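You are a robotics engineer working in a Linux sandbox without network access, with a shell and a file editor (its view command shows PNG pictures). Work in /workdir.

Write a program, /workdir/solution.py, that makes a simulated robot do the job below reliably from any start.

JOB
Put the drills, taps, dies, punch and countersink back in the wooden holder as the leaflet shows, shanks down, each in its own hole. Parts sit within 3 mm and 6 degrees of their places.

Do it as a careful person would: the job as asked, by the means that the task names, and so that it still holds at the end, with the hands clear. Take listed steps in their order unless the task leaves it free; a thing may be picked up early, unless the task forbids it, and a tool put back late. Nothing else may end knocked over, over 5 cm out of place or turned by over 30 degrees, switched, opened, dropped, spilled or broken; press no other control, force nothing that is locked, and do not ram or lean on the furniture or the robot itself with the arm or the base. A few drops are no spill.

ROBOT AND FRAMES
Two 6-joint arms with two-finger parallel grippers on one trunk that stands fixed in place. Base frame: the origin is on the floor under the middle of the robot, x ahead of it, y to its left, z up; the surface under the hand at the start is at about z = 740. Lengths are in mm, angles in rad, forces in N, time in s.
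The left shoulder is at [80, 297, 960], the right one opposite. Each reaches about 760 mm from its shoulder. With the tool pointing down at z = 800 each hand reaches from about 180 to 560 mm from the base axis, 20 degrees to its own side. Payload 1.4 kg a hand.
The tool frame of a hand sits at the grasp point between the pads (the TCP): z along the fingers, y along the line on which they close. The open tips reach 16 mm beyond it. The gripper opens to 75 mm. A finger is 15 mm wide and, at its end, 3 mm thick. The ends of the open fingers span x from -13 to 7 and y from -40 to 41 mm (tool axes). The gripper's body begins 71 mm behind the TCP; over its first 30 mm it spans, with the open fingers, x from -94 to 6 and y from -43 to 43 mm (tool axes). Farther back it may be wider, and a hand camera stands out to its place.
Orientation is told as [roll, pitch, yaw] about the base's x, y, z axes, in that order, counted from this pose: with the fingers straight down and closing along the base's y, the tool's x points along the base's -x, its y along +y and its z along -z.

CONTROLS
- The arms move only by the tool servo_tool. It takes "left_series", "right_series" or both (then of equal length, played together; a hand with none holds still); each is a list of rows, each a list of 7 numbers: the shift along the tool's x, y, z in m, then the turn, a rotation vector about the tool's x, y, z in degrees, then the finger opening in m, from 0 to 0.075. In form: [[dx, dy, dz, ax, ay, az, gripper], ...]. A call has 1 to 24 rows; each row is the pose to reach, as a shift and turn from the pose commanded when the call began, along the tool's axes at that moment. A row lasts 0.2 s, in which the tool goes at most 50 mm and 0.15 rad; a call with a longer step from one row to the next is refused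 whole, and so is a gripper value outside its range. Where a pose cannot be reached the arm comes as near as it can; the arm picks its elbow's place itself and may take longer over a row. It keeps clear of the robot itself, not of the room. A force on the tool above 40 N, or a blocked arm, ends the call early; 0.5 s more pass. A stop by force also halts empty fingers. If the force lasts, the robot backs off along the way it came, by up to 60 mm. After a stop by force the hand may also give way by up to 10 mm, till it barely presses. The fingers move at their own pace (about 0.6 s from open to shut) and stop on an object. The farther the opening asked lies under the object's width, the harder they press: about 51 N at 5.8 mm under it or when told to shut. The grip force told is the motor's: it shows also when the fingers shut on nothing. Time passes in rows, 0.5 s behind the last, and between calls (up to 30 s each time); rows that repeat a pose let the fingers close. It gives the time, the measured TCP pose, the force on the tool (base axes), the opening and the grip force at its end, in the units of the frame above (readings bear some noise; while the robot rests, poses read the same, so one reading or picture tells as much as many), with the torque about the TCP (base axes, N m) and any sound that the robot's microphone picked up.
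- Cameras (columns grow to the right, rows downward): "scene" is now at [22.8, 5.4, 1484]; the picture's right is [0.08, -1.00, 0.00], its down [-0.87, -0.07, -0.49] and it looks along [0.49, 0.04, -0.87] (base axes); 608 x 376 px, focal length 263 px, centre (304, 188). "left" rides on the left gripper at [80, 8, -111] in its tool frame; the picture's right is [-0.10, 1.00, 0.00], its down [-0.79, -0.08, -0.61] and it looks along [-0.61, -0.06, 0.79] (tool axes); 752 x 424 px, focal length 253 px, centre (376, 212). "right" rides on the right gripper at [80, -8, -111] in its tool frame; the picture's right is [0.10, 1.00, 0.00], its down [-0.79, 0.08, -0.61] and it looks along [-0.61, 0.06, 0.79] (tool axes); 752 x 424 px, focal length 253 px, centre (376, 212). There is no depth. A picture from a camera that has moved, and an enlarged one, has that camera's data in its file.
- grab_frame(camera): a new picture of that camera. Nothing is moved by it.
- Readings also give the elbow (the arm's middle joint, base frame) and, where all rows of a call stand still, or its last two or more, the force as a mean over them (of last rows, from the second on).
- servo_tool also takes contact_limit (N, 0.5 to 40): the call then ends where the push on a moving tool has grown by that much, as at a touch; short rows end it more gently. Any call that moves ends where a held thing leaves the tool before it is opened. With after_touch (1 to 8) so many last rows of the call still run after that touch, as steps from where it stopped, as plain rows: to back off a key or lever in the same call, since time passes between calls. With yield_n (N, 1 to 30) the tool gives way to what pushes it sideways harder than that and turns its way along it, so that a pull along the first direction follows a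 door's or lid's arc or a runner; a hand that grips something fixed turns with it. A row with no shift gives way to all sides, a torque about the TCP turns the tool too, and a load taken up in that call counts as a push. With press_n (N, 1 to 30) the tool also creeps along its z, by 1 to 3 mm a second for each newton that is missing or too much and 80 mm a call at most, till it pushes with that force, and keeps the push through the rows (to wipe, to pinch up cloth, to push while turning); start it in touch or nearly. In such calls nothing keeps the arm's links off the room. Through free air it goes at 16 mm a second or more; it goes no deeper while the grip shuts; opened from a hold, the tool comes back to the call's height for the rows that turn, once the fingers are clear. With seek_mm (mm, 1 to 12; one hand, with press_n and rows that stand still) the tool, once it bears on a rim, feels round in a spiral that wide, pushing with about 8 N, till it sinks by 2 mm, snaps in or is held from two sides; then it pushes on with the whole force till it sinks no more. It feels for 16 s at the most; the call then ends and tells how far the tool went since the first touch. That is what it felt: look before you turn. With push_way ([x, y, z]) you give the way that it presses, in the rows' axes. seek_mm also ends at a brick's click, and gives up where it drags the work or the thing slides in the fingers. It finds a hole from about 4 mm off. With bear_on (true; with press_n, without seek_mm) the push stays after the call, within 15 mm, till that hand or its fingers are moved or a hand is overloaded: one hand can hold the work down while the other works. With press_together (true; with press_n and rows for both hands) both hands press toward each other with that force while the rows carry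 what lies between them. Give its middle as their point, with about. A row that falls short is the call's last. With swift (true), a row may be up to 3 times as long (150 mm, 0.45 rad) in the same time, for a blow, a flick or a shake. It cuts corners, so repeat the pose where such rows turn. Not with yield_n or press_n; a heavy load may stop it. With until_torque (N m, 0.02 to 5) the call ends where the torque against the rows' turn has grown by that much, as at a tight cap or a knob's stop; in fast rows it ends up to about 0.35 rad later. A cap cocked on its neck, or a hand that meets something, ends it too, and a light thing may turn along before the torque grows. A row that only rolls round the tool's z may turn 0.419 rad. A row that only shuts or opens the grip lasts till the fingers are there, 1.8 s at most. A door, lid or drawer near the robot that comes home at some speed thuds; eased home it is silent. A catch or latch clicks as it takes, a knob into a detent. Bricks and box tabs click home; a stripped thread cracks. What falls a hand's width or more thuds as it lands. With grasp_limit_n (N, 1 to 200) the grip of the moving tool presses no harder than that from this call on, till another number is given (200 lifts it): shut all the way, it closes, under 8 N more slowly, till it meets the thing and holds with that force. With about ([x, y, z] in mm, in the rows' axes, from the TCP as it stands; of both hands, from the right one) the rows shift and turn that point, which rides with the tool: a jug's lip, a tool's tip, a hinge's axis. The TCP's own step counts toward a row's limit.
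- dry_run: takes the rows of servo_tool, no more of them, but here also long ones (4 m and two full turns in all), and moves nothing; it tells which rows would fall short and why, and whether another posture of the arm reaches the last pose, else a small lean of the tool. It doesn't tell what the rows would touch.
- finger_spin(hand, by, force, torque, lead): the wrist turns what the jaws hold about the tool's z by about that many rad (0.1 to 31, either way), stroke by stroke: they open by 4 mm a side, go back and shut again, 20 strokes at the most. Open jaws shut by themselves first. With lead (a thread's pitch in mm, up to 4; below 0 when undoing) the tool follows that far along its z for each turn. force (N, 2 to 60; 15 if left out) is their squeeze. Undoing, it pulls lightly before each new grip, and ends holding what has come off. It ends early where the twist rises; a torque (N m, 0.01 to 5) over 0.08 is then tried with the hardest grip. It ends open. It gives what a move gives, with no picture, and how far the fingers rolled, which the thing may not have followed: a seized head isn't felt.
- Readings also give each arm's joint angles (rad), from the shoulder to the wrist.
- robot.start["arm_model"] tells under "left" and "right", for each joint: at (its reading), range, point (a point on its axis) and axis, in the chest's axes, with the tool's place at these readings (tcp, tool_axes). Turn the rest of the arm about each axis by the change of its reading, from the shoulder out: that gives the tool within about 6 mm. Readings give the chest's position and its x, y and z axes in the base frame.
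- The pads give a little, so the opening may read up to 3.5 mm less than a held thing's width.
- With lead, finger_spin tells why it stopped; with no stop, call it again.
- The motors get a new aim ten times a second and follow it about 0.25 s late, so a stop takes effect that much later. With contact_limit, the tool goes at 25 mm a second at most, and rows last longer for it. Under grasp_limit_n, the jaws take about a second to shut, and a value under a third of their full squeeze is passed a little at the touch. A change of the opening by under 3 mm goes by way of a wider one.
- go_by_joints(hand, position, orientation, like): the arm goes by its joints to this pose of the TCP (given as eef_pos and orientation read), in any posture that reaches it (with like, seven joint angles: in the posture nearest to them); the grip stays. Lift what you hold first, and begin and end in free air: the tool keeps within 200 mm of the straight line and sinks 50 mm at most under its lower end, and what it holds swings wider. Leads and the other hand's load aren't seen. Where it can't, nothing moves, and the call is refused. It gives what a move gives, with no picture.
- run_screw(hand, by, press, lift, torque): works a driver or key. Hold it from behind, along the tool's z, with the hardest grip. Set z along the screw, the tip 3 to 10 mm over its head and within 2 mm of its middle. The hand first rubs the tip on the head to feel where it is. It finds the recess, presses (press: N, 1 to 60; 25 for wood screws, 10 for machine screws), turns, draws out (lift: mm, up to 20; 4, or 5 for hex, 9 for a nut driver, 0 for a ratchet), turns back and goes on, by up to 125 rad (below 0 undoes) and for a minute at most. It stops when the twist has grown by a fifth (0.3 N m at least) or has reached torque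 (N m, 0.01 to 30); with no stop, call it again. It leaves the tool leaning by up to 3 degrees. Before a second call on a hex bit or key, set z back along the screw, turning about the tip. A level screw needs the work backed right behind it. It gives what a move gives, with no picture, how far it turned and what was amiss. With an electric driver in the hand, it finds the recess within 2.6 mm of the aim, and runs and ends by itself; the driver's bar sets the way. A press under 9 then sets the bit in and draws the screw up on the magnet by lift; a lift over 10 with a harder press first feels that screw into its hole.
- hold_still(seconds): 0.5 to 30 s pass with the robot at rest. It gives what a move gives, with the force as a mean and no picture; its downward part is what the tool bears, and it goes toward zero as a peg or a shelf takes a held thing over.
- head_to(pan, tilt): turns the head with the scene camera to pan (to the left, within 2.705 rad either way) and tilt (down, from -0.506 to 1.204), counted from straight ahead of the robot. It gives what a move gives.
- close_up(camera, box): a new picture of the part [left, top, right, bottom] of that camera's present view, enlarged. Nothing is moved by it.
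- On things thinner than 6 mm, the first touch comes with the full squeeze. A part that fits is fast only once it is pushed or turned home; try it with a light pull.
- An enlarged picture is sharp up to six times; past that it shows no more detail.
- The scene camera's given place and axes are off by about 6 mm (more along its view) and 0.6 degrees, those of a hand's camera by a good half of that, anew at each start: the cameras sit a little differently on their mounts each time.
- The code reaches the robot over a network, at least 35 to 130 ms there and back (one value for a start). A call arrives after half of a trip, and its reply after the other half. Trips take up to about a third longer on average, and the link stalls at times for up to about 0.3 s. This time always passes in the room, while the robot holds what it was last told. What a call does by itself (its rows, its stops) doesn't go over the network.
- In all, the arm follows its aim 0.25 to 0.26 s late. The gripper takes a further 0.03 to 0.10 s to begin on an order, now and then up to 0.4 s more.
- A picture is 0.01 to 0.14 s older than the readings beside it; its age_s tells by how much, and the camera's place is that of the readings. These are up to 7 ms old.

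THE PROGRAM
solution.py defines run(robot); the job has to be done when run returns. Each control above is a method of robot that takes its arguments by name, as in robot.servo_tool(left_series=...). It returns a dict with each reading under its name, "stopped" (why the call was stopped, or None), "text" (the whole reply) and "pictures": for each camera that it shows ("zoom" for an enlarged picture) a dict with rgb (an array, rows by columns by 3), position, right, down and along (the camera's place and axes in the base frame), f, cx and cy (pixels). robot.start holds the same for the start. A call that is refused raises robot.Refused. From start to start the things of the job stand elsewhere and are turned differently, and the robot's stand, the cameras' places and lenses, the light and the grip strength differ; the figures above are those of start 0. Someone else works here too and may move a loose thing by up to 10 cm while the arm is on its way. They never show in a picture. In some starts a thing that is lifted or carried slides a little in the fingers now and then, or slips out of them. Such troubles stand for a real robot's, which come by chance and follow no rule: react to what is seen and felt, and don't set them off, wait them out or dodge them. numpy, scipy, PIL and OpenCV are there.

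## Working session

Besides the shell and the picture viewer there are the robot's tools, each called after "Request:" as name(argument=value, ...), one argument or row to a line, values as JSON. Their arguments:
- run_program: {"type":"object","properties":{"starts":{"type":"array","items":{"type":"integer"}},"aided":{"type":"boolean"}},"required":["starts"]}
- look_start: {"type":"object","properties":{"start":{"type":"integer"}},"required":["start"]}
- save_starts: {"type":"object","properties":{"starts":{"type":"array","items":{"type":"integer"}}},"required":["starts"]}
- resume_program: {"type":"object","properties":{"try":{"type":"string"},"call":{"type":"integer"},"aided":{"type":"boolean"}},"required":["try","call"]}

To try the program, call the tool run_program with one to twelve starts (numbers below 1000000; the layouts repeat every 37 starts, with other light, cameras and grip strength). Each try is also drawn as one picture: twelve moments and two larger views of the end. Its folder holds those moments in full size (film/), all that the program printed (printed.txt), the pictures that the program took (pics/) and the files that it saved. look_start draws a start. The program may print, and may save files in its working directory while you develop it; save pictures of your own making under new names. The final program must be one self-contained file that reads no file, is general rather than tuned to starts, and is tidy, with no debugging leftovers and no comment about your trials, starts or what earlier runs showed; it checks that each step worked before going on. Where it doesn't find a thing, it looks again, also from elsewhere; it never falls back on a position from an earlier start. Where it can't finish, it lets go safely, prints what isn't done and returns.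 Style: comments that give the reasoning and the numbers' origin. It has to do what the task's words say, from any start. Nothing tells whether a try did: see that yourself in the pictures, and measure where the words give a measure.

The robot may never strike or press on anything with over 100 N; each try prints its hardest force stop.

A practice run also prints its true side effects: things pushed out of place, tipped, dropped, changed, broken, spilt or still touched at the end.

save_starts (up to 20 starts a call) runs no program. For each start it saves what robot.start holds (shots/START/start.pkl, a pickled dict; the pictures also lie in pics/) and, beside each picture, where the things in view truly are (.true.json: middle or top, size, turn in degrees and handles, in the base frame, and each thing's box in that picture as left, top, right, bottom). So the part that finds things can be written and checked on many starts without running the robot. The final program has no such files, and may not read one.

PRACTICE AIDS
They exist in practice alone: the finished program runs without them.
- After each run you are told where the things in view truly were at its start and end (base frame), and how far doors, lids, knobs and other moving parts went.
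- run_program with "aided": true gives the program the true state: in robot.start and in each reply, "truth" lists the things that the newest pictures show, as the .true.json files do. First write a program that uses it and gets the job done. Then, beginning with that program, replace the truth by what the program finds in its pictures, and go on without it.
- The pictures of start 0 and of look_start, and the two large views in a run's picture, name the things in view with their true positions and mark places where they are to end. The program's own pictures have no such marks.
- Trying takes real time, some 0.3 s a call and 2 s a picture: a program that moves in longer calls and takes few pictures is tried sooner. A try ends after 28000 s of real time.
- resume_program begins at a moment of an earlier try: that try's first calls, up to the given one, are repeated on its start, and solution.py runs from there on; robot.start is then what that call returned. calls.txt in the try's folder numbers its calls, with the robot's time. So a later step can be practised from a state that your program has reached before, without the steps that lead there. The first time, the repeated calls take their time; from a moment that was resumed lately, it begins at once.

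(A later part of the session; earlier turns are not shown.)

```bash
cd /workdir/dev; ls; wc -l src/*
```

```text
__pycache__
ba0.py
ba1.py
ba2.py
build.sh
cams.py
d.py
dr.py
dropdata.py
drops.py
dv.py
exp1.py
exp2.py
exp3.py
exp4.py
exp_head.py
final.py
find0.py
grip0.py
harness.py
holders.json
holders2.json
id0.py
id1.py
k24.sh
kin0.py
layouts.py
lib.py
lint.py
log22.pkl
log22b.pkl
lost.py
m.png
m0.png
m1.png
m2.png
meas1.py
meas2.py
meas3.py
mont.py
off.py
ok.py
old_20_things.py
old_30_edges.py
ov.py
quiet.py
reach1.py
rect1.py
resume_head.py
src
src_before_tidy
sub.py
t1.py
t10.py
t11.py
t12.py
t13.py
t14.py
t15.py
t16.py
t17.py
t18.py
t19.py
t2.py
t20.py
t21.py
t22.py
t23.py
t24.py
t25.py
t26.py
t27.py
t3.py
t30.py
t31.py
t32.py
t33.py
t34.py
t35.py
t36.py
t37.py
t38.py
t39.py
t4.py
t40.py
t41.py
t42.py
t43.py
t44.py
t45.py
t46.py
t47.py
t48.py
t5.py
t50.py
t51.py
t52.py
t6.py
t7.py
t8.py
t9.py
tr.sh
tt.py
util.py
    15 src/05_trace.py
   161 src/10_geometry.py
   195 src/20_edges.py
   418 src/30_things.py
   235 src/40_arm.py
   328 src/50_bench.py
   173 src/55_strays.py
   337 src/60_moves.py
   574 src/70_job.py
  2436 total
```

```bash
cd /workdir/dev; cat src/55_strays*
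```

```text
# ---------------------------------------------------------------------------------------
# Finding a part that has fallen or been pushed
# ---------------------------------------------------------------------------------------

STRAY_RANGE = 180.0     # a peg that topples off the rack can roll about this far
STRAY_SCORE = 0.75      # shadows and edges reach about 0.65 in refine(), the part itself 0.8 to 1.7


def free_holes(bench, part):
    """The floor, depth and radius of each empty hole into which the part can fall."""
    holes = [(bench.home_of(other), other.depth, other.shank + BORE_PLAY / 2) for other in bench.parts
             if other.place != "seat" and (other is part or "die" not in (other.kind, part.kind))]
    if part.kind != "die" and bench.rack.pose is not None:
        holes += [(carry(bench.rack.pose, other.slot), RACK_TOP - RACK_FLOOR, other.shank + RACK_PLAY / 2)
                  for other in bench.rack.parts if other.place != "rack"]
    return [hole for hole in holes if hole[2] > part.shank]


def in_holes(bench, part):
    """Feet and axes of the part in those holes, leaning as far as they let it."""
    leans = np.vstack([np.zeros(3), ring(6) / 2, ring(12)])
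    holes = [(floor, depth, radius - part.shank) for floor, depth, radius in free_holes(bench, part)]
    return np.transpose([(floor - play * lean, unit(2 * play * lean + depth * UP))
                         for floor, depth, play in holes for lean in leans], (1, 0, 2))


def standing(bench, part, spots):
    """Feet and axes of the part standing on whatever is at these spots."""
    rims = spots[:, None] + 0.9 * part.shank * ring(6)
    return np.c_[spots[:, :2], bench.surface(rims).max(axis=1)], UP


def lying(bench, part, spots, yaws):
    """Feet and axes of the part lying with its middle over each spot and toward each yaw. It comes
    to rest on that pair of points, one on either half, which holds its middle highest."""
    ways = np.tile(np.c_[np.cos(yaws), np.sin(yaws), 0 * yaws], (len(spots), 1))
    spots = np.repeat(spots, len(yaws), axis=0)
    along = np.array([-0.48, -0.3, -0.1, 0.1, 0.26, 0.48]) * part.length
    under = bench.surface(spots[:, None] + along[:, None] * ways[:, None])
    lowest = under + part.radius_at(along + part.length / 2)
    first, second = lattice(range(3), range(3, 6)).T.astype(int)
    slopes = (lowest[:, second] - lowest[:, first]) / (along[second] - along[first])
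    middles = lowest[:, first] - slopes * along[first]
    best = np.arange(len(spots)), middles.argmax(axis=1)
    axes = unit(ways + slopes[best][:, None] * UP)
    return np.c_[spots[:, :2], middles[best]] - part.length / 2 * axes, axes


def at_rest(bench, part, pose):
    """The pose in which the part was seen, set onto what is under it if it is near enough. Steep
    views leave the height of a lying peg open by some 5 mm."""
    if lies(pose) and part.kind != "die":
        rest = lying(bench, part, part.middle(pose)[None], bearing(pose[None, :3, 2]))
        rest, near, askew = facing(*rest, pose[:3, 3] - pose[:3, 0])[0], 8.0, 0.14
    else:
        rest, near, askew = frame(None, standing(bench, part, pose[None, :3, 3])[0][0]), 3.0, 0.07
    fits = abs((part.middle(rest) - part.middle(pose))[2]) < near and norm(rest[:3, 2] - pose[:3, 2]) < askew
    return rest if fits else pose


def cover_known(bench, view):
    """Cover what could pass for a peg: the grippers, the leaflet, the pegs whose place is known,
    and the bench's edges and the sides of the holder and the rack, which show as dark bands."""
    bench.cover_grippers(view)
    for x, y in product(np.arange(BENCH_FRONT, BENCH_BACK, 50), np.arange(BENCH_LEFT, BENCH_RIGHT, -50)):
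        if y == BENCH_LEFT:
            view.cover(carry(bench.holder.pose, block((x, x + 50), (y - 4, y + 6), (0,)).reshape(-1, 3)))
        if x == BENCH_FRONT:
            view.cover(carry(bench.holder.pose, block((x - 6, x + 4), (y - 50, y), (-30, 0)).reshape(-1, 3)))
    for thing in bench.things()[1:]:
        if thing in (bench.holder, bench.rack):
            eye = carry(inverse(thing.pose), view.eye)
            for solid, floor in zip(thing.solids[::-1], (0, LOWER_TIER)):
                for normal, level in zip(solid.normals, solid.levels):
                    if abs(normal[2]) < 0.1 and normal @ eye + level > 0:
                        side = solid.corners[np.abs(solid.corners @ normal + level) < 0.1]
                        if normal[0] < -0.9:        # the upper tier's front stands on the lower tier
                            side[:, 2] = side[:, 2].clip(min=floor)
                        view.cover(carry(thing.pose, side))
        else:
            view.cover(carry(thing.pose, np.vstack([solid.corners for solid in thing.solids])))


def evidence(bench, views, part, rests, width, sunk):
    """How much the views speak for each of these rests. What is hidden counts neither way."""
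    feet, axes = rests
    middles, total = feet + (part.length + sunk) / 2 * axes, 0.0
    for view in views:
        poses = facing(feet, axes, view.eye)
        eye = carry(inverse(poses[len(poses) // 2]), view.eye)
        marks = part.marks(eye) if part.kind == "die" else part.flanks(sunk)
        scores = scan(view, marks, poses, width, toll=0.45) - 0.4 * part.off_colour(view, poses)
        total += scores * bench.in_sight(view.eye, middles, bench.parts + bench.arms)
    return total


def likely_rests(bench, views, part, centre):
    """The poses round `centre` at which the views suggest the part, with their scores."""
    def best(rests, count, width, sunk=0.0):
        poses = facing(*rests, views[0].eye) @ frame(None, part.length / 2 * UP)
        found = peaks(poses, evidence(bench, views, part, rests, width, sunk), count, 12)
        return [(score, middle @ frame(None, -part.length / 2 * UP)) for score, middle in found]

    def spots(middle, half, step):
        grid = lattice(steps(half, step), steps(half, step), [0])
        return middle + grid[np.linalg.norm(grid, axis=1) <= 1.1 * half]

    seen = spots(centre, STRAY_RANGE, 4)
    seen = seen[bench.surroundings.on_bench(seen, 3)]
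    found = best(in_holes(bench, part), 2, 1.8, part.depth)
    for _, pose in best(standing(bench, part, seen), 3, 2.5):
        found += best(standing(bench, part, spots(pose[:3, 3], 4, 1)), 1, 1.8)
    if part.kind != "die":
        for _, pose in best(lying(bench, part, seen, np.radians(np.arange(0, 360, 7.5))), 6, 2.8):
            near = spots(carry(pose, part.length / 2 * UP), 8, 1)
            found += best(lying(bench, part, near, bearing(pose[:3, 2]) + np.radians(steps(8, 2))), 1, 1.8)
    return found


def refine(bench, views, part, pose):
    """Fit the part to enlarged views from a pose that is a few mm and degrees off. Gives how
    well it suits them, on the scale of STRAY_SCORE, and the pose."""
    sunk = max(bench.surface(pose[None, :3, 3])[0] - pose[2, 3], 0) if not lies(pose) else 0
    sunk *= sunk > 10
    leans = lattice(steps(0.12, 0.03), steps(0.12, 0.03), [1])
    shifts = lattice(steps(3, 1), steps(3, 1), steps(2, 2) if sunk or part.kind == "die" else steps(8, 1))
    for width in (1.5, 1.0):
        middles = part.middle(pose) + shifts @ pose[:3, :3].T
        rests = middles - part.length / 2 * pose[:3, 2], pose[:3, 2]
        scores = evidence(bench, views, part, rests, width, sunk) - 0.003 * np.abs(shifts).sum(1)
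        middle = middles[np.argmax(scores)]
        axes = unit(leans @ pose[:3, :3].T)
        rests = middle - part.length / 2 * axes, axes
        scores = evidence(bench, views, part, rests, width, sunk) - 0.1 * np.abs(leans[:, :2]).sum(1)
        pose = facing(*rests, views[0].eye)[np.argmax(scores)]
    pose, _, shares, _ = bench.measure(views, part, pose, doubt(1.5, 1.5, 0.04, 0.04), 1.5, slack=0.5)
    rough = 0.0
    if part.kind in ("drill", "tap") and lies(pose):
        rough = sum(part.roughness(view, pose, lambda points: view.shows(view.project(points))
                                   & bench.in_sight(view.eye, points)) for view in views)
    trace("refine", carry(inverse(bench.holder.pose), part.middle(pose)).round(), round(tilt(pose)), round(np.degrees(bearing(pose[:3, 2]))), np.array([scores.max(), min(shares), rough]))
    # A leaning pose can cover a lying peg in one view, and is the rarer of the two.
    leaning = 15 < tilt(pose) < 78 or tilt(pose) > 102
    return scores.max() + 0.5 * min(shares) + 0.15 * np.clip(rough, -2, 1) - 0.15 * leaning, pose


def find_stray(bench, lookers, part, centre):
    """Search round `centre` with the cameras of these arms. Gives the part's pose, or None."""
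    def look(*enlarged):
        views = [bench.look(arm, *enlarged) for arm in lookers]
        for view in views:
            cover_known(bench, view)
        return views

    likely = sorted(likely_rests(bench, look(), part, centre), key=lambda entry: -entry[0])
    spots, close, found = [], [], [(STRAY_SCORE, None)]
    for score, pose in likely[:9]:
        if score < likely[0][0] - 0.45:
            break
        middle = part.middle(pose)
        near = [views for spot, views in zip(spots, close) if norm(spot - middle) < 25]
        if not near:
            spots.append(middle)
            close.append(look(middle, 3.5))
        ends = [pose]
        if part.racked and lies(pose):
            # From afar its ends look alike, and of the punch only the red stretch shows well.
            span = part.plain if part.kind == "punch" else part.length
            ends.append(pose @ frame(turn([np.pi, 0, 0]), span * UP))
        found += [refine(bench, (near or close)[-1], part, pose) for pose in ends]
    return max(found, key=lambda entry: entry[0])[1]
```

```bash
cd /workdir/dev; cat src/70_job*
```

```text
# ---------------------------------------------------------------------------------------
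# The job
# ---------------------------------------------------------------------------------------

# Spots in the holder's frame that are looked at, in turn, for things that are missing.
SEARCH_SPOTS = ((-40, 170), (-120, -330), (60, -330), (90, -90), (-150, -60), (90, 150), (-140, 280))
STEPS_PER_TURN = 20     # a part takes two steps, and up to six more each time that it falls
ROUNDS = 3


class Job:
    def __init__(self, robot):
        self.robot = robot
        self.bench = Bench(robot)
        self.planner = Planner(self.bench)
        self.setbacks = 0       # with the part that is being put back

    # --- finding things ---

    def find_holder(self):
        """Spread the hands high over the bench, then take the likeliest holder that the hands'
        cameras confirm."""
        bench = self.bench
        for ahead, aside, lean in ((290, 230, 5), (260, 330, 15), (330, 150, 10)):
            for arm in bench.arms:
                spot = (ahead, aside * np.sign(arm.base[1]), BENCH_Z + 230)
                self.planner.move(arm, frame(hand_axes(0, lean), spot), opening=60)
                arm.find_fingers()
            views = [arm.picture() for arm in bench.arms]
            scene = View(self.robot.grab_frame(camera="scene")["pictures"]["scene"])
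            for source in (scene, *views):
                for _, bench.holder.pose in sorted(bench.holder_candidates(source), key=lambda c: -c[0])[:2]:
                    oriented = [(arm, view) for arm, view in zip(bench.arms, views)
                                if bench.orient(arm, view, lost=True)]
                    if oriented:
                        bench.find_leaflet(scene)
                        for arm, view in oriented:
                            bench.take_stock(arm, view)
                        return True
            bench.holder.pose = None
        return False

    def search(self, parts):
        """Look over the bench from near by until these parts are found."""
        bench, planner = self.bench, self.planner
        for spot in SEARCH_SPOTS:
            if all(part.place for part in parts):
                return
            point = carry(bench.holder.pose, [(*spot, 10)])
            for arm in sorted(bench.arms, key=lambda arm: norm(point - arm.base)):
                pose = planner.viewpoint(arm, point, 300, 30)
                if pose is not None:
                    planner.travel(arm, pose, 60)
                    arm.find_fingers()
                    bench.take_stock(arm, bench.look(arm))
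                    break

    def watch(self, spot):
        """Have both hands' cameras look at the spot, from two sides. Gives the arms that do."""
        planner, lookers, across = self.planner, [], None
        for arm in sorted(self.bench.arms, key=lambda arm: norm(spot - arm.base)):
            pose = planner.viewpoint(arm, spot[None], 280, 45 if lookers else 25, across)
            if pose is None and lookers:
                pose = planner.viewpoint(arm, spot[None], 280, 45)
            if pose is not None and planner.try_travel(arm, pose, 70, shy=bool(lookers)):
                lookers.append(arm)
                across = np.degrees(bearing(pose[:3, 2]))
        return lookers

    def search_stray(self, part):
        """Look for a part that has gone missing: round its last place, then farther and farther."""
        bench = self.bench
        spots = carry(bench.holder.pose, [(*spot, 0) for spot in SEARCH_SPOTS])
        for x, y, _ in (part.last, *sorted(spots, key=lambda spot: norm(spot - part.last))):
            spot = np.array([x, y, BENCH_Z + UPPER_TIER + 10])
            lookers = self.watch(spot)
            pose = find_stray(bench, lookers, part, spot) if lookers else None
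            if pose is not None:
                return self.settle(part, pose)

    def settle(self, part, pose):
        """Note where the part has been seen, and whether that is home. The bounds leave room for
        the hole's play and the errors of sight, and lie within the job's 3 mm and 6 degrees."""
        miss = pose[:3, 3] - self.bench.home_of(part)
        trace("settle", part.name, miss, tilt(pose))
        if norm(miss[:2]) < 2.0 and abs(miss[2]) < (2.0 if part.kind == "die" else 3.0) and tilt(pose) < 4.5:
            part.place, part.pose = "seat", frame(None, self.bench.home_of(part))
        else:
            part.place, part.pose = "loose", at_rest(self.bench, part, pose)

    def sight(self, arm, part, level):
        """Measure the part from the hand that is about to take it. Someone may have moved it."""
        bench = self.bench
        height = part.length / 2 if lies(part.pose) else min(part.length, 20)
        view = bench.look(arm, carry(part.pose, height * UP), 2)
        racked = part.place == "rack"
        if racked and bench.rack in view.anchors:
            return
        # What the view cannot show is taken on trust. Over the rack's far end it shows only the peg.
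        there = not racked or len(bench.visible(view, bench.rack)) <= 40
        if bench.shown(view, part, part.pose) > 0.35:
            share, *found = bench.examine(arm, view, part, part.pose, 1 if racked else level)
            there = share > (0.3 if part.kind == "tap" else 0.45)       # a bright shank shows poorly
            if there:
                part.pose, arm.error, arm.spread = found
        if not there:
            if racked:
                self.follow_rack()
            else:
                part.forget()
            raise Setback(f"the {part.name} is not where it was")

    def follow_rack(self):
        """Look for the rack round its last place."""
        bench = self.bench
        for arm in self.watch(carry(bench.rack.pose, RACK_TOP * UP)):
            view = bench.look(arm)
            bench.cover_grippers(view)
            if bench.find_rack(view):
                return

    # --- taking a part ---

    def pick(self, part, arm, tool, opening):
        """Take the part, with the tool at that pose if the part is where it is thought to be."""
        bench, planner = self.bench, self.planner
        grasp, flat = inverse(part.pose) @ tool, lies(part.pose)
        way = UP if flat or part.kind == "die" else part.pose[:3, 2]

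        def over(lift):
            return shifted(part.pose @ grasp, lift * way)

        clear = carry(part.pose, part.skin)[:, 2].max() - carry(tool, FINGER_END)[:, 2].min() + 22
        planner.travel(arm, over(clear), opening, onward=[over(0)])
        bench.look(arm)
        self.sight(arm, part, 3)
        if norm(offset(arm.pose(), over(clear))[:2]) > 2:
            planner.move(arm, over(clear - 8))
        if flat:
            # A lying peg is only caught from right on the surface. The arm comes to rest some
            # millimetres high or low, so the tips are aimed under it, which the soft arm takes up.
            planner.move(arm, over(12), over(-6), row_mm=8, touching=True)
            bench.look(arm)
            trace("pick miss", offset(arm.pose(), over(0))[:3])
        else:
            self.close_in(arm, part, over)
        arm.grip(0, rows=4)
        trace("gap", part.name, arm.gap)
        if not self.holds(arm, part):
            arm.grip(opening, rows=3)
            planner.move(arm, shifted(arm.pose(), clear * way))
            part.forget()
            raise Setback(f"the {part.name} is not between the fingers")
        arm.load, arm.hold, part.place = part, centred(inverse(arm.pose()) @ part.pose), "hand"
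        planner.move(arm, shifted(arm.pose(), (RACK_TOP + 5) * way), row_mm=10)

    def close_in(self, arm, part, over):
        """Lower the open fingers round an upright part, again and again till they rest right.
        over(lift) gives the tool's pose at that height over the grip."""
        # Ahead, sideways and in height. The higher a die, the more of the tips meets it, and
        # sideways the jaws draw it to them.
        allowed = (0.17 * part.length, 3.0, 0.2 * part.length) if part.kind == "die" else (2.0, 2.0, 4.0)
        for attempt in range(6):
            self.planner.move(arm, over(12), over(0), row_mm=12)
            self.sight(arm, part, 1.2)
            miss, jaws = offset(arm.pose(), over(0))[:3], arm.pose()[:3, 1]
            trace("pick miss", miss)
            misses = np.abs([miss @ np.cross(jaws, UP), miss @ jaws, miss[2]])
            # Tips that end within 2 mm of its foot would keep it from being started into its pocket.
            if np.all(misses / allowed < 1 + attempt / 5) and grip_height(inverse(arm.pose()) @ part.pose) > 2:
                return
        raise Setback(f"the fingers do not come to rest at the {part.name}")

    @staticmethod
    def holds(arm, part):
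        """The pads give, so the gap may read up to 3.5 mm under the part's width."""
        return 2 * part.shank - 4 < arm.gap < 2 * part.radius + 2

    # --- putting it down ---

    def post_watcher(self, arm, spot, heading):
        """Have the other hand's camera look at the spot from the side. Gives the arms that see it."""
        planner, watcher = self.planner, self.planner.other(arm)
        points = spot + np.outer((4, 12, 22), UP)
        if not planner.sees(watcher, watcher.pose(), points, heading):
            pose = planner.viewpoint(watcher, points, 290, 55, heading)
            if pose is None or not planner.try_travel(watcher, pose, 60, shy=True):
                return [arm]
            self.bench.look(watcher)
        return [watcher, arm]

    def views_of_load(self, arm, lookers):
        """Enlarged views of the held part's foot, at about three pixels a millimetre."""
        foot = (arm.pose() @ arm.hold)[:3, 3]
        return [self.bench.look(looker, foot, np.clip(norm(looker.camera()[:3, 3] - foot) / 90, 2.5, 4))
                for looker in lookers]

    def fit_load(self, arm, views, pose, spread, above=-1.0):
        """Fit the held part to the views, and note how it sits in the fingers if they show it."""
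        pose, _, shares, _ = self.bench.measure(views, arm.load, pose, spread, 2, above)
        trace("load", shares, offset(arm.pose() @ arm.hold, pose)[:3], np.degrees(offset(arm.pose() @ arm.hold, pose)[3:5]))
        if min(shares) > 0.3:
            arm.hold = inverse(arm.pose()) @ pose
        return min(shares) > 0.3

    def gauge(self, arm, lookers):
        """Measure afresh how the part sits in the fingers. It may have swung about the line
        between the pads, or slid, so such poses are tried before each fit: first for its axis,
        then along that for its end."""
        bench, part, views = self.bench, arm.load, self.views_of_load(arm, lookers)
        models = [bench.visible(view, part, arm.pose() @ arm.hold) for view in views]

        def likeliest(poses, width, costs, toll=0.0):
            scores = sum(scan(view, edges, poses, width, toll) for view, edges in zip(views, models))
            return poses[np.argmax(scores - costs)]

        swings = np.radians(steps(18, 3) if part.kind == "die" else steps(30, 1.5))
        swung = np.array([frame(turn([0, a, 0]), PINCH - turn([0, a, 0]) @ PINCH) for a in swings])
        slides = np.arange(-4, 7 if part.kind == "die" else 18)     # till it would have left the pads
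        index, ahead, slides = lattice(range(len(swings)), steps(4, 1), slides).T
        index = index.astype(int)
        poses = (arm.pose() @ flat_frames(np.outer(ahead, (1, 0, 0)), 0) @ swung[index] @ arm.hold
                 @ flat_frames(np.outer(slides, -UP), 0))
        costs = 0.2 * np.abs(swings[index]) + 0.006 * ahead ** 2 + 0.004 * np.abs(slides)
        pose = likeliest(poses, 1.5, costs)
        shifts = lattice(steps(2, 1), steps(2, 1), steps(2, 1))
        pose = likeliest(flat_frames(shifts, 0) @ pose, 1.0, 0.005 * np.linalg.norm(shifts, axis=1))
        if part.kind != "die":
            pose = bench.measure(views, part, pose, doubt(2, 0.1, 0.03), 2, above=6)[0]
            models = [part.profile(carry(inverse(pose), view.eye)) for view in views]
            for view in views:
                bench.cover_grippers(view)
                # The dark hole right under it would pass for more of its shank.
                view.cover(circle_edge(bench.seat_of(part), part.shank + 2, ANY, 12)[:, :3])
            slides = np.arange(-10, 25, 0.5)
            poses = pose @ flat_frames(np.outer(slides, -UP), 0)
            pose = likeliest(poses, 0.7, 0.001 * np.abs(slides), 0.25 if part.kind == "tap" else 0.5)
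        if not self.fit_load(arm, views, pose, doubt(2, 1, 0.03)):
            raise Setback(f"the {part.name} cannot be made out in the fingers")

    def track(self, arm, lookers):
        """Where the held part's foot is, or None if the part has shifted in the fingers. The
        foot's rim is not used, as it cannot be told from the hole's close under it."""
        views = self.views_of_load(arm, lookers)
        if self.fit_load(arm, views, arm.pose() @ arm.hold, doubt(0.4, 0.2, 0.004), above=2.0):
            return (arm.pose() @ arm.hold)[:3, 3]
        return None

    def lower(self, arm, mouth):
        """Let a peg down in short steps, so that it presses only lightly if it meets the rim,
        where the soft arm would skid. Gives whether it went in."""
        part = arm.load
        depth = min(part.depth, grip_height(arm.hold))
        foot = (arm.pose() @ arm.hold)[:3, 3] - mouth
        for step in (foot[2] + 6, 12, 12, 12):
            down = -min(step, foot[2] + depth + 3) * UP
            self.planner.move(arm, shifted(arm.pose(), down), row_mm=5, touching=True)
            self.bench.look(arm, mouth, 2.5)
            foot = (arm.pose() @ arm.hold)[:3, 3] - mouth
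            trace("sunk", foot, arm.force)
            if norm(foot[:2]) > 2.0:        # more than play and chamfer allow: it has skidded off
                return False
            if -foot[2] > 0.8 * depth:
                break
        return -foot[2] > 0.4 * depth

    def slide_in(self, arm, mouth, lookers):
        """Let a die down. If it comes to lie on the rim of its pocket, slide it toward the middle
        till it drops in. Gives whether it can be let go, and where the pocket's mouth seems to be."""
        depth, foot = min(arm.load.depth, grip_height(arm.hold)), (arm.pose() @ arm.hold)[:3, 3]
        step = (foot[2] - mouth[2] + 6) * -UP
        for _ in range(5):
            self.planner.move(arm, shifted(arm.pose(), step), row_mm=5, touching=True)
            last, foot = foot, self.track(arm, lookers)
            trace("sunk", None if foot is None else foot - mouth, arm.force)
            if foot is None or norm((foot - mouth)[:2]) > 7:
                break
            off, height = norm((foot - mouth)[:2]), foot[2] - mouth[2]
            if height < -0.4 * depth and off < 2.0:
                return True, mouth
            stalled = abs(foot[2] - last[2]) < 0.3 and height < 2
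            if stalled and len(lookers) == 2 and off < POCKET_PLAY / 2:
                return True, mouth      # it is free over the pocket, so the fingers have landed
            if stalled and len(lookers) == 1 and (height > 0.4 or off < 1.2):
                # One camera alone misjudges the distance by up to 3 mm. A die that stalls where it
                # seems free in truth lies on the chamfer, which tells by how much.
                sight = foot - arm.camera()[:3, 3]
                mouth = mouth + sight * (height + 0.3) / sight[2]
            # The soft arm lags some 2 mm behind where the die drags on the wood.
            aside = (foot - mouth) * [1, 1, 0]
            step = -3 * UP - (aside + 2 * unit(aside) if norm(aside) > 1.2 else 0)
        return False, mouth

    def stand(self, arm):
        """The axes for holding() in which the held part goes into its hole."""
        bench, part = self.bench, arm.load
        # Even if it has slid up in the fingers, they stay over the holder. It needs only to be
        # started into its hole, far enough to drop the rest of the way.
        above, least = (0, 1.3) if part.kind == "die" else (8, 0.5 * part.depth)
        depth = min(part.depth, grip_height(arm.hold) - above)
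        score, spun = self.planner.stance(arm, part, arm.hold, frame(None, bench.seat_of(part) - depth * UP),
                                          2 * part.radius + RELEASE_ROOM, Obstacles(bench, [part]))
        if score < 0 or depth < least:
            raise Setback(f"the {part.name} cannot be put in as it is held")
        return spun[:3, :3]

    def insert(self, arm):
        """Bring the held part over its hole, line it up by sight, and let it down into it."""
        bench, planner, part = self.bench, self.planner, arm.load
        mouth, stand = bench.seat_of(part), self.stand(arm)

        def over(lift):
            return holding(arm.hold, frame(stand, mouth + lift * UP))

        planner.travel(arm, over(25), onward=[over(-part.depth)])
        bench.look(arm)
        lookers = self.post_watcher(arm, mouth, np.degrees(bearing(stand[:, 0])))
        # The base joint has backlash, so it is always brought in from the same side.
        aside = 5 * np.cross(UP, unit((mouth - arm.base) * [1, 1, 0]))
        foot, may_drop = None, False
        # Friction scatters the arm's rest by a millimetre or two, so it comes in anew till it fits.
        for attempt in range(14):
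            if foot is None:
                before = over(0)
                self.gauge(arm, lookers)
                if norm(offset(before, over(0))[3:]) > 0.06:
                    stand = self.stand(arm)     # it has swung, so the hand leans otherwise
                    planner.move(arm, over(30))
            planner.move(arm, shifted(over(20), aside), over(12), over(4), row_mm=8)
            foot = self.track(arm, lookers)
            trace("hover miss", None if foot is None else foot - mouth)
            if foot is None:
                planner.move(arm, over(25))
                continue
            off = norm((foot - mouth)[:2])
            if may_drop and off < POCKET_PLAY / 2 and foot[2] - mouth[2] < 4.5:
                break
            if off <= min(1.0 + 0.1 * attempt, 1.5):    # the chamfer and half of the play take it in
                if part.kind == "die":
                    sunk, mouth = self.slide_in(arm, mouth, lookers)
                    # If it is held so low that the fingers land first, it has to slip in by itself.
                    may_drop = len(lookers) == 2
                else:
                    sunk = self.lower(arm, mouth)
                if sunk:
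                    break
                planner.move(arm, shifted(arm.pose(), 30 * UP))
                foot = None
        else:
            raise Setback(f"the {part.name} does not go into its hole")
        self.release(arm, frame(None, bench.home_of(part)))
        self.check(part, lookers)

    def check(self, part, lookers):
        """See whether the part, which is thought to be in its hole, sits there as it should."""
        bench = self.bench
        views = [bench.look(looker, bench.seat_of(part), 2.5) for looker in lookers]
        spread = doubt(1, 3 if part.kind == "die" else 1, 0.05)
        pose, _, shares, shown = bench.measure(views, part, part.pose, spread, 3)
        trace("check", part.name, shares, shown)
        if shown < 0.15 and part.place == "seat":
            return      # these views cannot tell, so the check made on letting go stands
        self.settle(part, pose)
        if part.place != "seat" or np.mean(shares) < 0.4:
            part.forget()

    def set_down(self, arm, rests):
        """Put the held part on the bench, in the first of these poses that the arm can give it.
        Gives whether there was one."""
        planner, part = self.planner, arm.load
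        obstacles = Obstacles(self.bench, [part])
        for rest in rests:
            score, spun = planner.stance(arm, part, arm.hold, rest, 2 * part.radius + RELEASE_ROOM, obstacles)
            tool = holding(arm.hold, spun)
            if score > 0 and planner.try_travel(arm, shifted(tool, 25 * UP)):
                self.bench.look(arm)
                # What falls the last bit would roll or topple, so the aim lies under the bench.
                for under in (4, 9):
                    planner.move(arm, shifted(tool, -under * UP), row_mm=6, touching=True)
                    self.bench.look(arm)
                    miss = part.middle(arm.pose() @ arm.hold) - part.middle(rest)
                    trace("set down", part.name, miss)
                    if miss[2] < 1:
                        break
                self.release(arm, shifted(rest, miss * [1, 1, 0]))
                return True
        return False

    def let_go(self, arm):
        """The last resort: lower the part as it is held, on a free spot if the arm gets there, till
        it or the hand touches, and open."""
        part, pose = arm.load, arm.pose()
        skin = carry(pose, np.vstack([carry(arm.hold, part.skin), gripper_skin(round(arm.gap))]))
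        lowest = np.r_[pose[:2, 3], skin[:, 2].min()]
        for rest in islice(self.planner.layouts(part, frame(None, lowest)), 8):
            if self.planner.try_travel(arm, shifted(pose, rest[:3, 3] + 25 * UP - lowest)):
                break
        lowest += (arm.pose() - pose)[:3, 3]
        drop = lowest[2] - self.bench.surface(lowest[None])[0]
        arm.move(shifted(arm.pose(), -drop * UP), row_mm=5, touching=True, contact_limit=15)
        try:
            self.release(arm, arm.pose() @ arm.hold)
        finally:
            if not arm.load:
                part.forget()

    def release(self, arm, pose):
        """Let go of the part, which should then be at that pose, and lift the hand off it."""
        part = arm.load
        arm.grip(2 * part.radius + RELEASE_ROOM, rows=3)
        arm.load = arm.hold = None
        part.place, part.pose = "loose", pose
        self.planner.move(arm, shifted(arm.pose(), 30 * UP), row_mm=12)

    # --- the steps, and what to do when one fails ---

    def recover(self):
        """After a setback: feel whether a held part is still there, and get clear. If that
        was not enough, also put the part down, so that it is taken afresh."""
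        planner = self.planner
        for arm in self.bench.arms:
            part = arm.load
            if part:
                arm.grip(0, rows=3)
                part.pose = arm.pose() @ arm.hold
                if not self.holds(arm, part):
                    trace("LOST", part.name, carry(inverse(self.bench.holder.pose), part.pose[:3, 3]), arm.gap)
                    arm.load = arm.hold = None
                    part.forget()
            if arm.pose()[2, 3] < BENCH_Z + 130:
                planner.move(arm, planner.raised(arm, arm.pose(), arm.pose()[2, 3] + 36))
        if self.setbacks % 2 == 0:
            for arm in self.bench.arms:
                if arm.load:
                    self.put_aside(arm)
            for arm in self.bench.arms:
                planner.make_way(arm)
                self.bench.look(arm)        # from up there, a wrong fit of the arm comes to light

    def put_aside(self, arm):
        """Lay the held part on the bench if the hold allows that, else stand it there."""
        part, here = arm.load, arm.pose()[:3, 3]
        steep = abs(arm.hold[0, 2]) > 0.7 and part.kind != "die"     # held at over 45 degrees to the fingers
        likes = [frame(turn([0, np.pi / 2, 0]), here), frame(None, here)][0 if steep else 1:]
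        if not self.set_down(arm, (rest for like in likes for rest in self.planner.layouts(part, like))):
            self.let_go(arm)

    def stage(self, part, home=()):
        """Move the part to where it is easier to take. Gives whether there was such a place."""
        plan = self.planner.staging(part, home)
        trace("staging", part.name, plan and carry(inverse(self.bench.holder.pose), part.middle(plan[1])))
        if plan:
            grip, rest = plan
            self.pick(part, *grip)
            if not self.set_down(grip[0], [rest]):
                self.put_aside(grip[0])
        return bool(plan)

    def make_room(self, part):
        """Move away a loose part that leaves too little room for a finger beside this one. Gives
        whether there was one."""
        skin = carry(part.pose, part.skin)
        others = [other for other in self.bench.parts if other is not part and other.place == "loose"]
        return any(self.stage(other) for other in others if cdist(carry(other.pose, other.skin), skin).min() < 35)

    def advance(self, part, before):
        """Take the next step with the part; False if there is none for now. While the parts
        `before` it are still to go in, it is only moved if they would be in the way of taking it."""
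        bench = self.bench
        for arm in bench.arms:
            if arm.load:
                step = self.insert if arm.load is part and not before else self.put_aside
                step(arm)
                return True
        if part.place is None:
            if part.last is None:
                self.search([part])
            else:
                self.search_stray(part)
            return part.place is not None
        grip = self.planner.grip(part, part.pose, frame(None, bench.home_of(part)), before)
        trace("grip", part.name, grip and (grip[0].side, round(tilt(grip[1] @ frame(TOOL_DOWN))), grip[2]))
        if not grip:
            return self.stage(part, before) or not before and self.make_room(part)
        if not before:
            self.pick(part, *grip)
        return not before

    def attempt(self, step, *arguments):
        """Gives what the step gives, or None after a setback. A refused call counts as one too,
        and so does a fit that has no edges or no solution because the picture shows too little."""
        setbacks = (Setback, self.robot.Refused, IndexError, ValueError)
        try:
            return step(*arguments)
        except setbacks as setback:
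            print(f"Setback: {setback}.")
            trace("SETBACK", str(setback) if isinstance(setback, Setback) else __import__("traceback").format_exc())
            self.setbacks += 1
        with suppress(*setbacks):       # the next step begins from whatever state this leaves
            self.recover()
        return None

    def insist(self, step):
        """Give the step a second go if the first comes to nothing."""
        return self.attempt(step) or self.attempt(step)

    def put_back(self, part, before=()):
        """Go on with the part till it is home, there is no way on, or an arm has bumped thrice."""
        arms, self.setbacks, doubted = self.bench.arms, 0, bool(before)
        allowed = sum(arm.bumps for arm in arms) + 3
        for _ in range(STEPS_PER_TURN):
            if part.place == "seat" or sum(arm.bumps for arm in arms) >= allowed:
                break
            self.planner.whim = 2.0 * min(self.setbacks, 4)
            outcome = self.attempt(self.advance, part, before)
            if outcome is False and (doubted or part.place != "loose"):
                break
            if part.place == "loose" and (outcome is False or outcome is None and self.setbacks % 3 == 0):
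                part.forget()       # perhaps it is not as it was seen
                doubted = doubted or outcome is False
        self.empty_hands()

    def empty_hands(self):
        for arm, step in product(self.bench.arms, (self.put_aside, self.let_go, self.let_go)):
            if arm.load:
                self.attempt(step, arm)

    def review(self):
        """Look once more at every part that has been put back: a later one may have upset it."""
        bench = self.bench
        lookers = self.watch(carry(bench.holder.pose, (TAP_ROW, COLUMNS[2], UPPER_TIER)))
        for part in bench.parts:
            if part.place == "seat" and lookers:
                self.check(part, lookers)
        return True

    def work(self):
        """Put the parts back in the leaflet's order. Those that stand free are first moved where
        the others would bar the way to them. What is left or found amiss gets another turn."""
        parts = self.bench.parts
        if not self.insist(self.find_holder):
            return
        self.attempt(self.search, parts)
        for index, part in enumerate(parts):
            if part.place == "loose":
                self.put_back(part, before=parts[:index])
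        for _ in range(ROUNDS):
            for part in parts:
                self.put_back(part)
            self.insist(self.review)
            if all(part.place == "seat" for part in parts):
                break
        for arm in self.bench.arms:
            self.attempt(self.planner.make_way, arm)

    def report(self):
        states = {"rack": "is still in the rack", "loose": "is not in its place",
                  "hand": "could not be put down", None: "was not found"}
        left = [f"the {part.name} {states[part.place]}" for part in self.bench.parts if part.place != "seat"]
        if self.bench.holder.pose is None:
            print("Not done: the holder was not found, and nothing has been moved.")
        elif left:
            print("Not done: " + "; ".join(left) + ".")
        else:
            print("All the parts are in the holder.")


def run(robot):
    job = Job(robot)
    try:
        job.work()
    finally:
        job.empty_hands()
        job.report()
```

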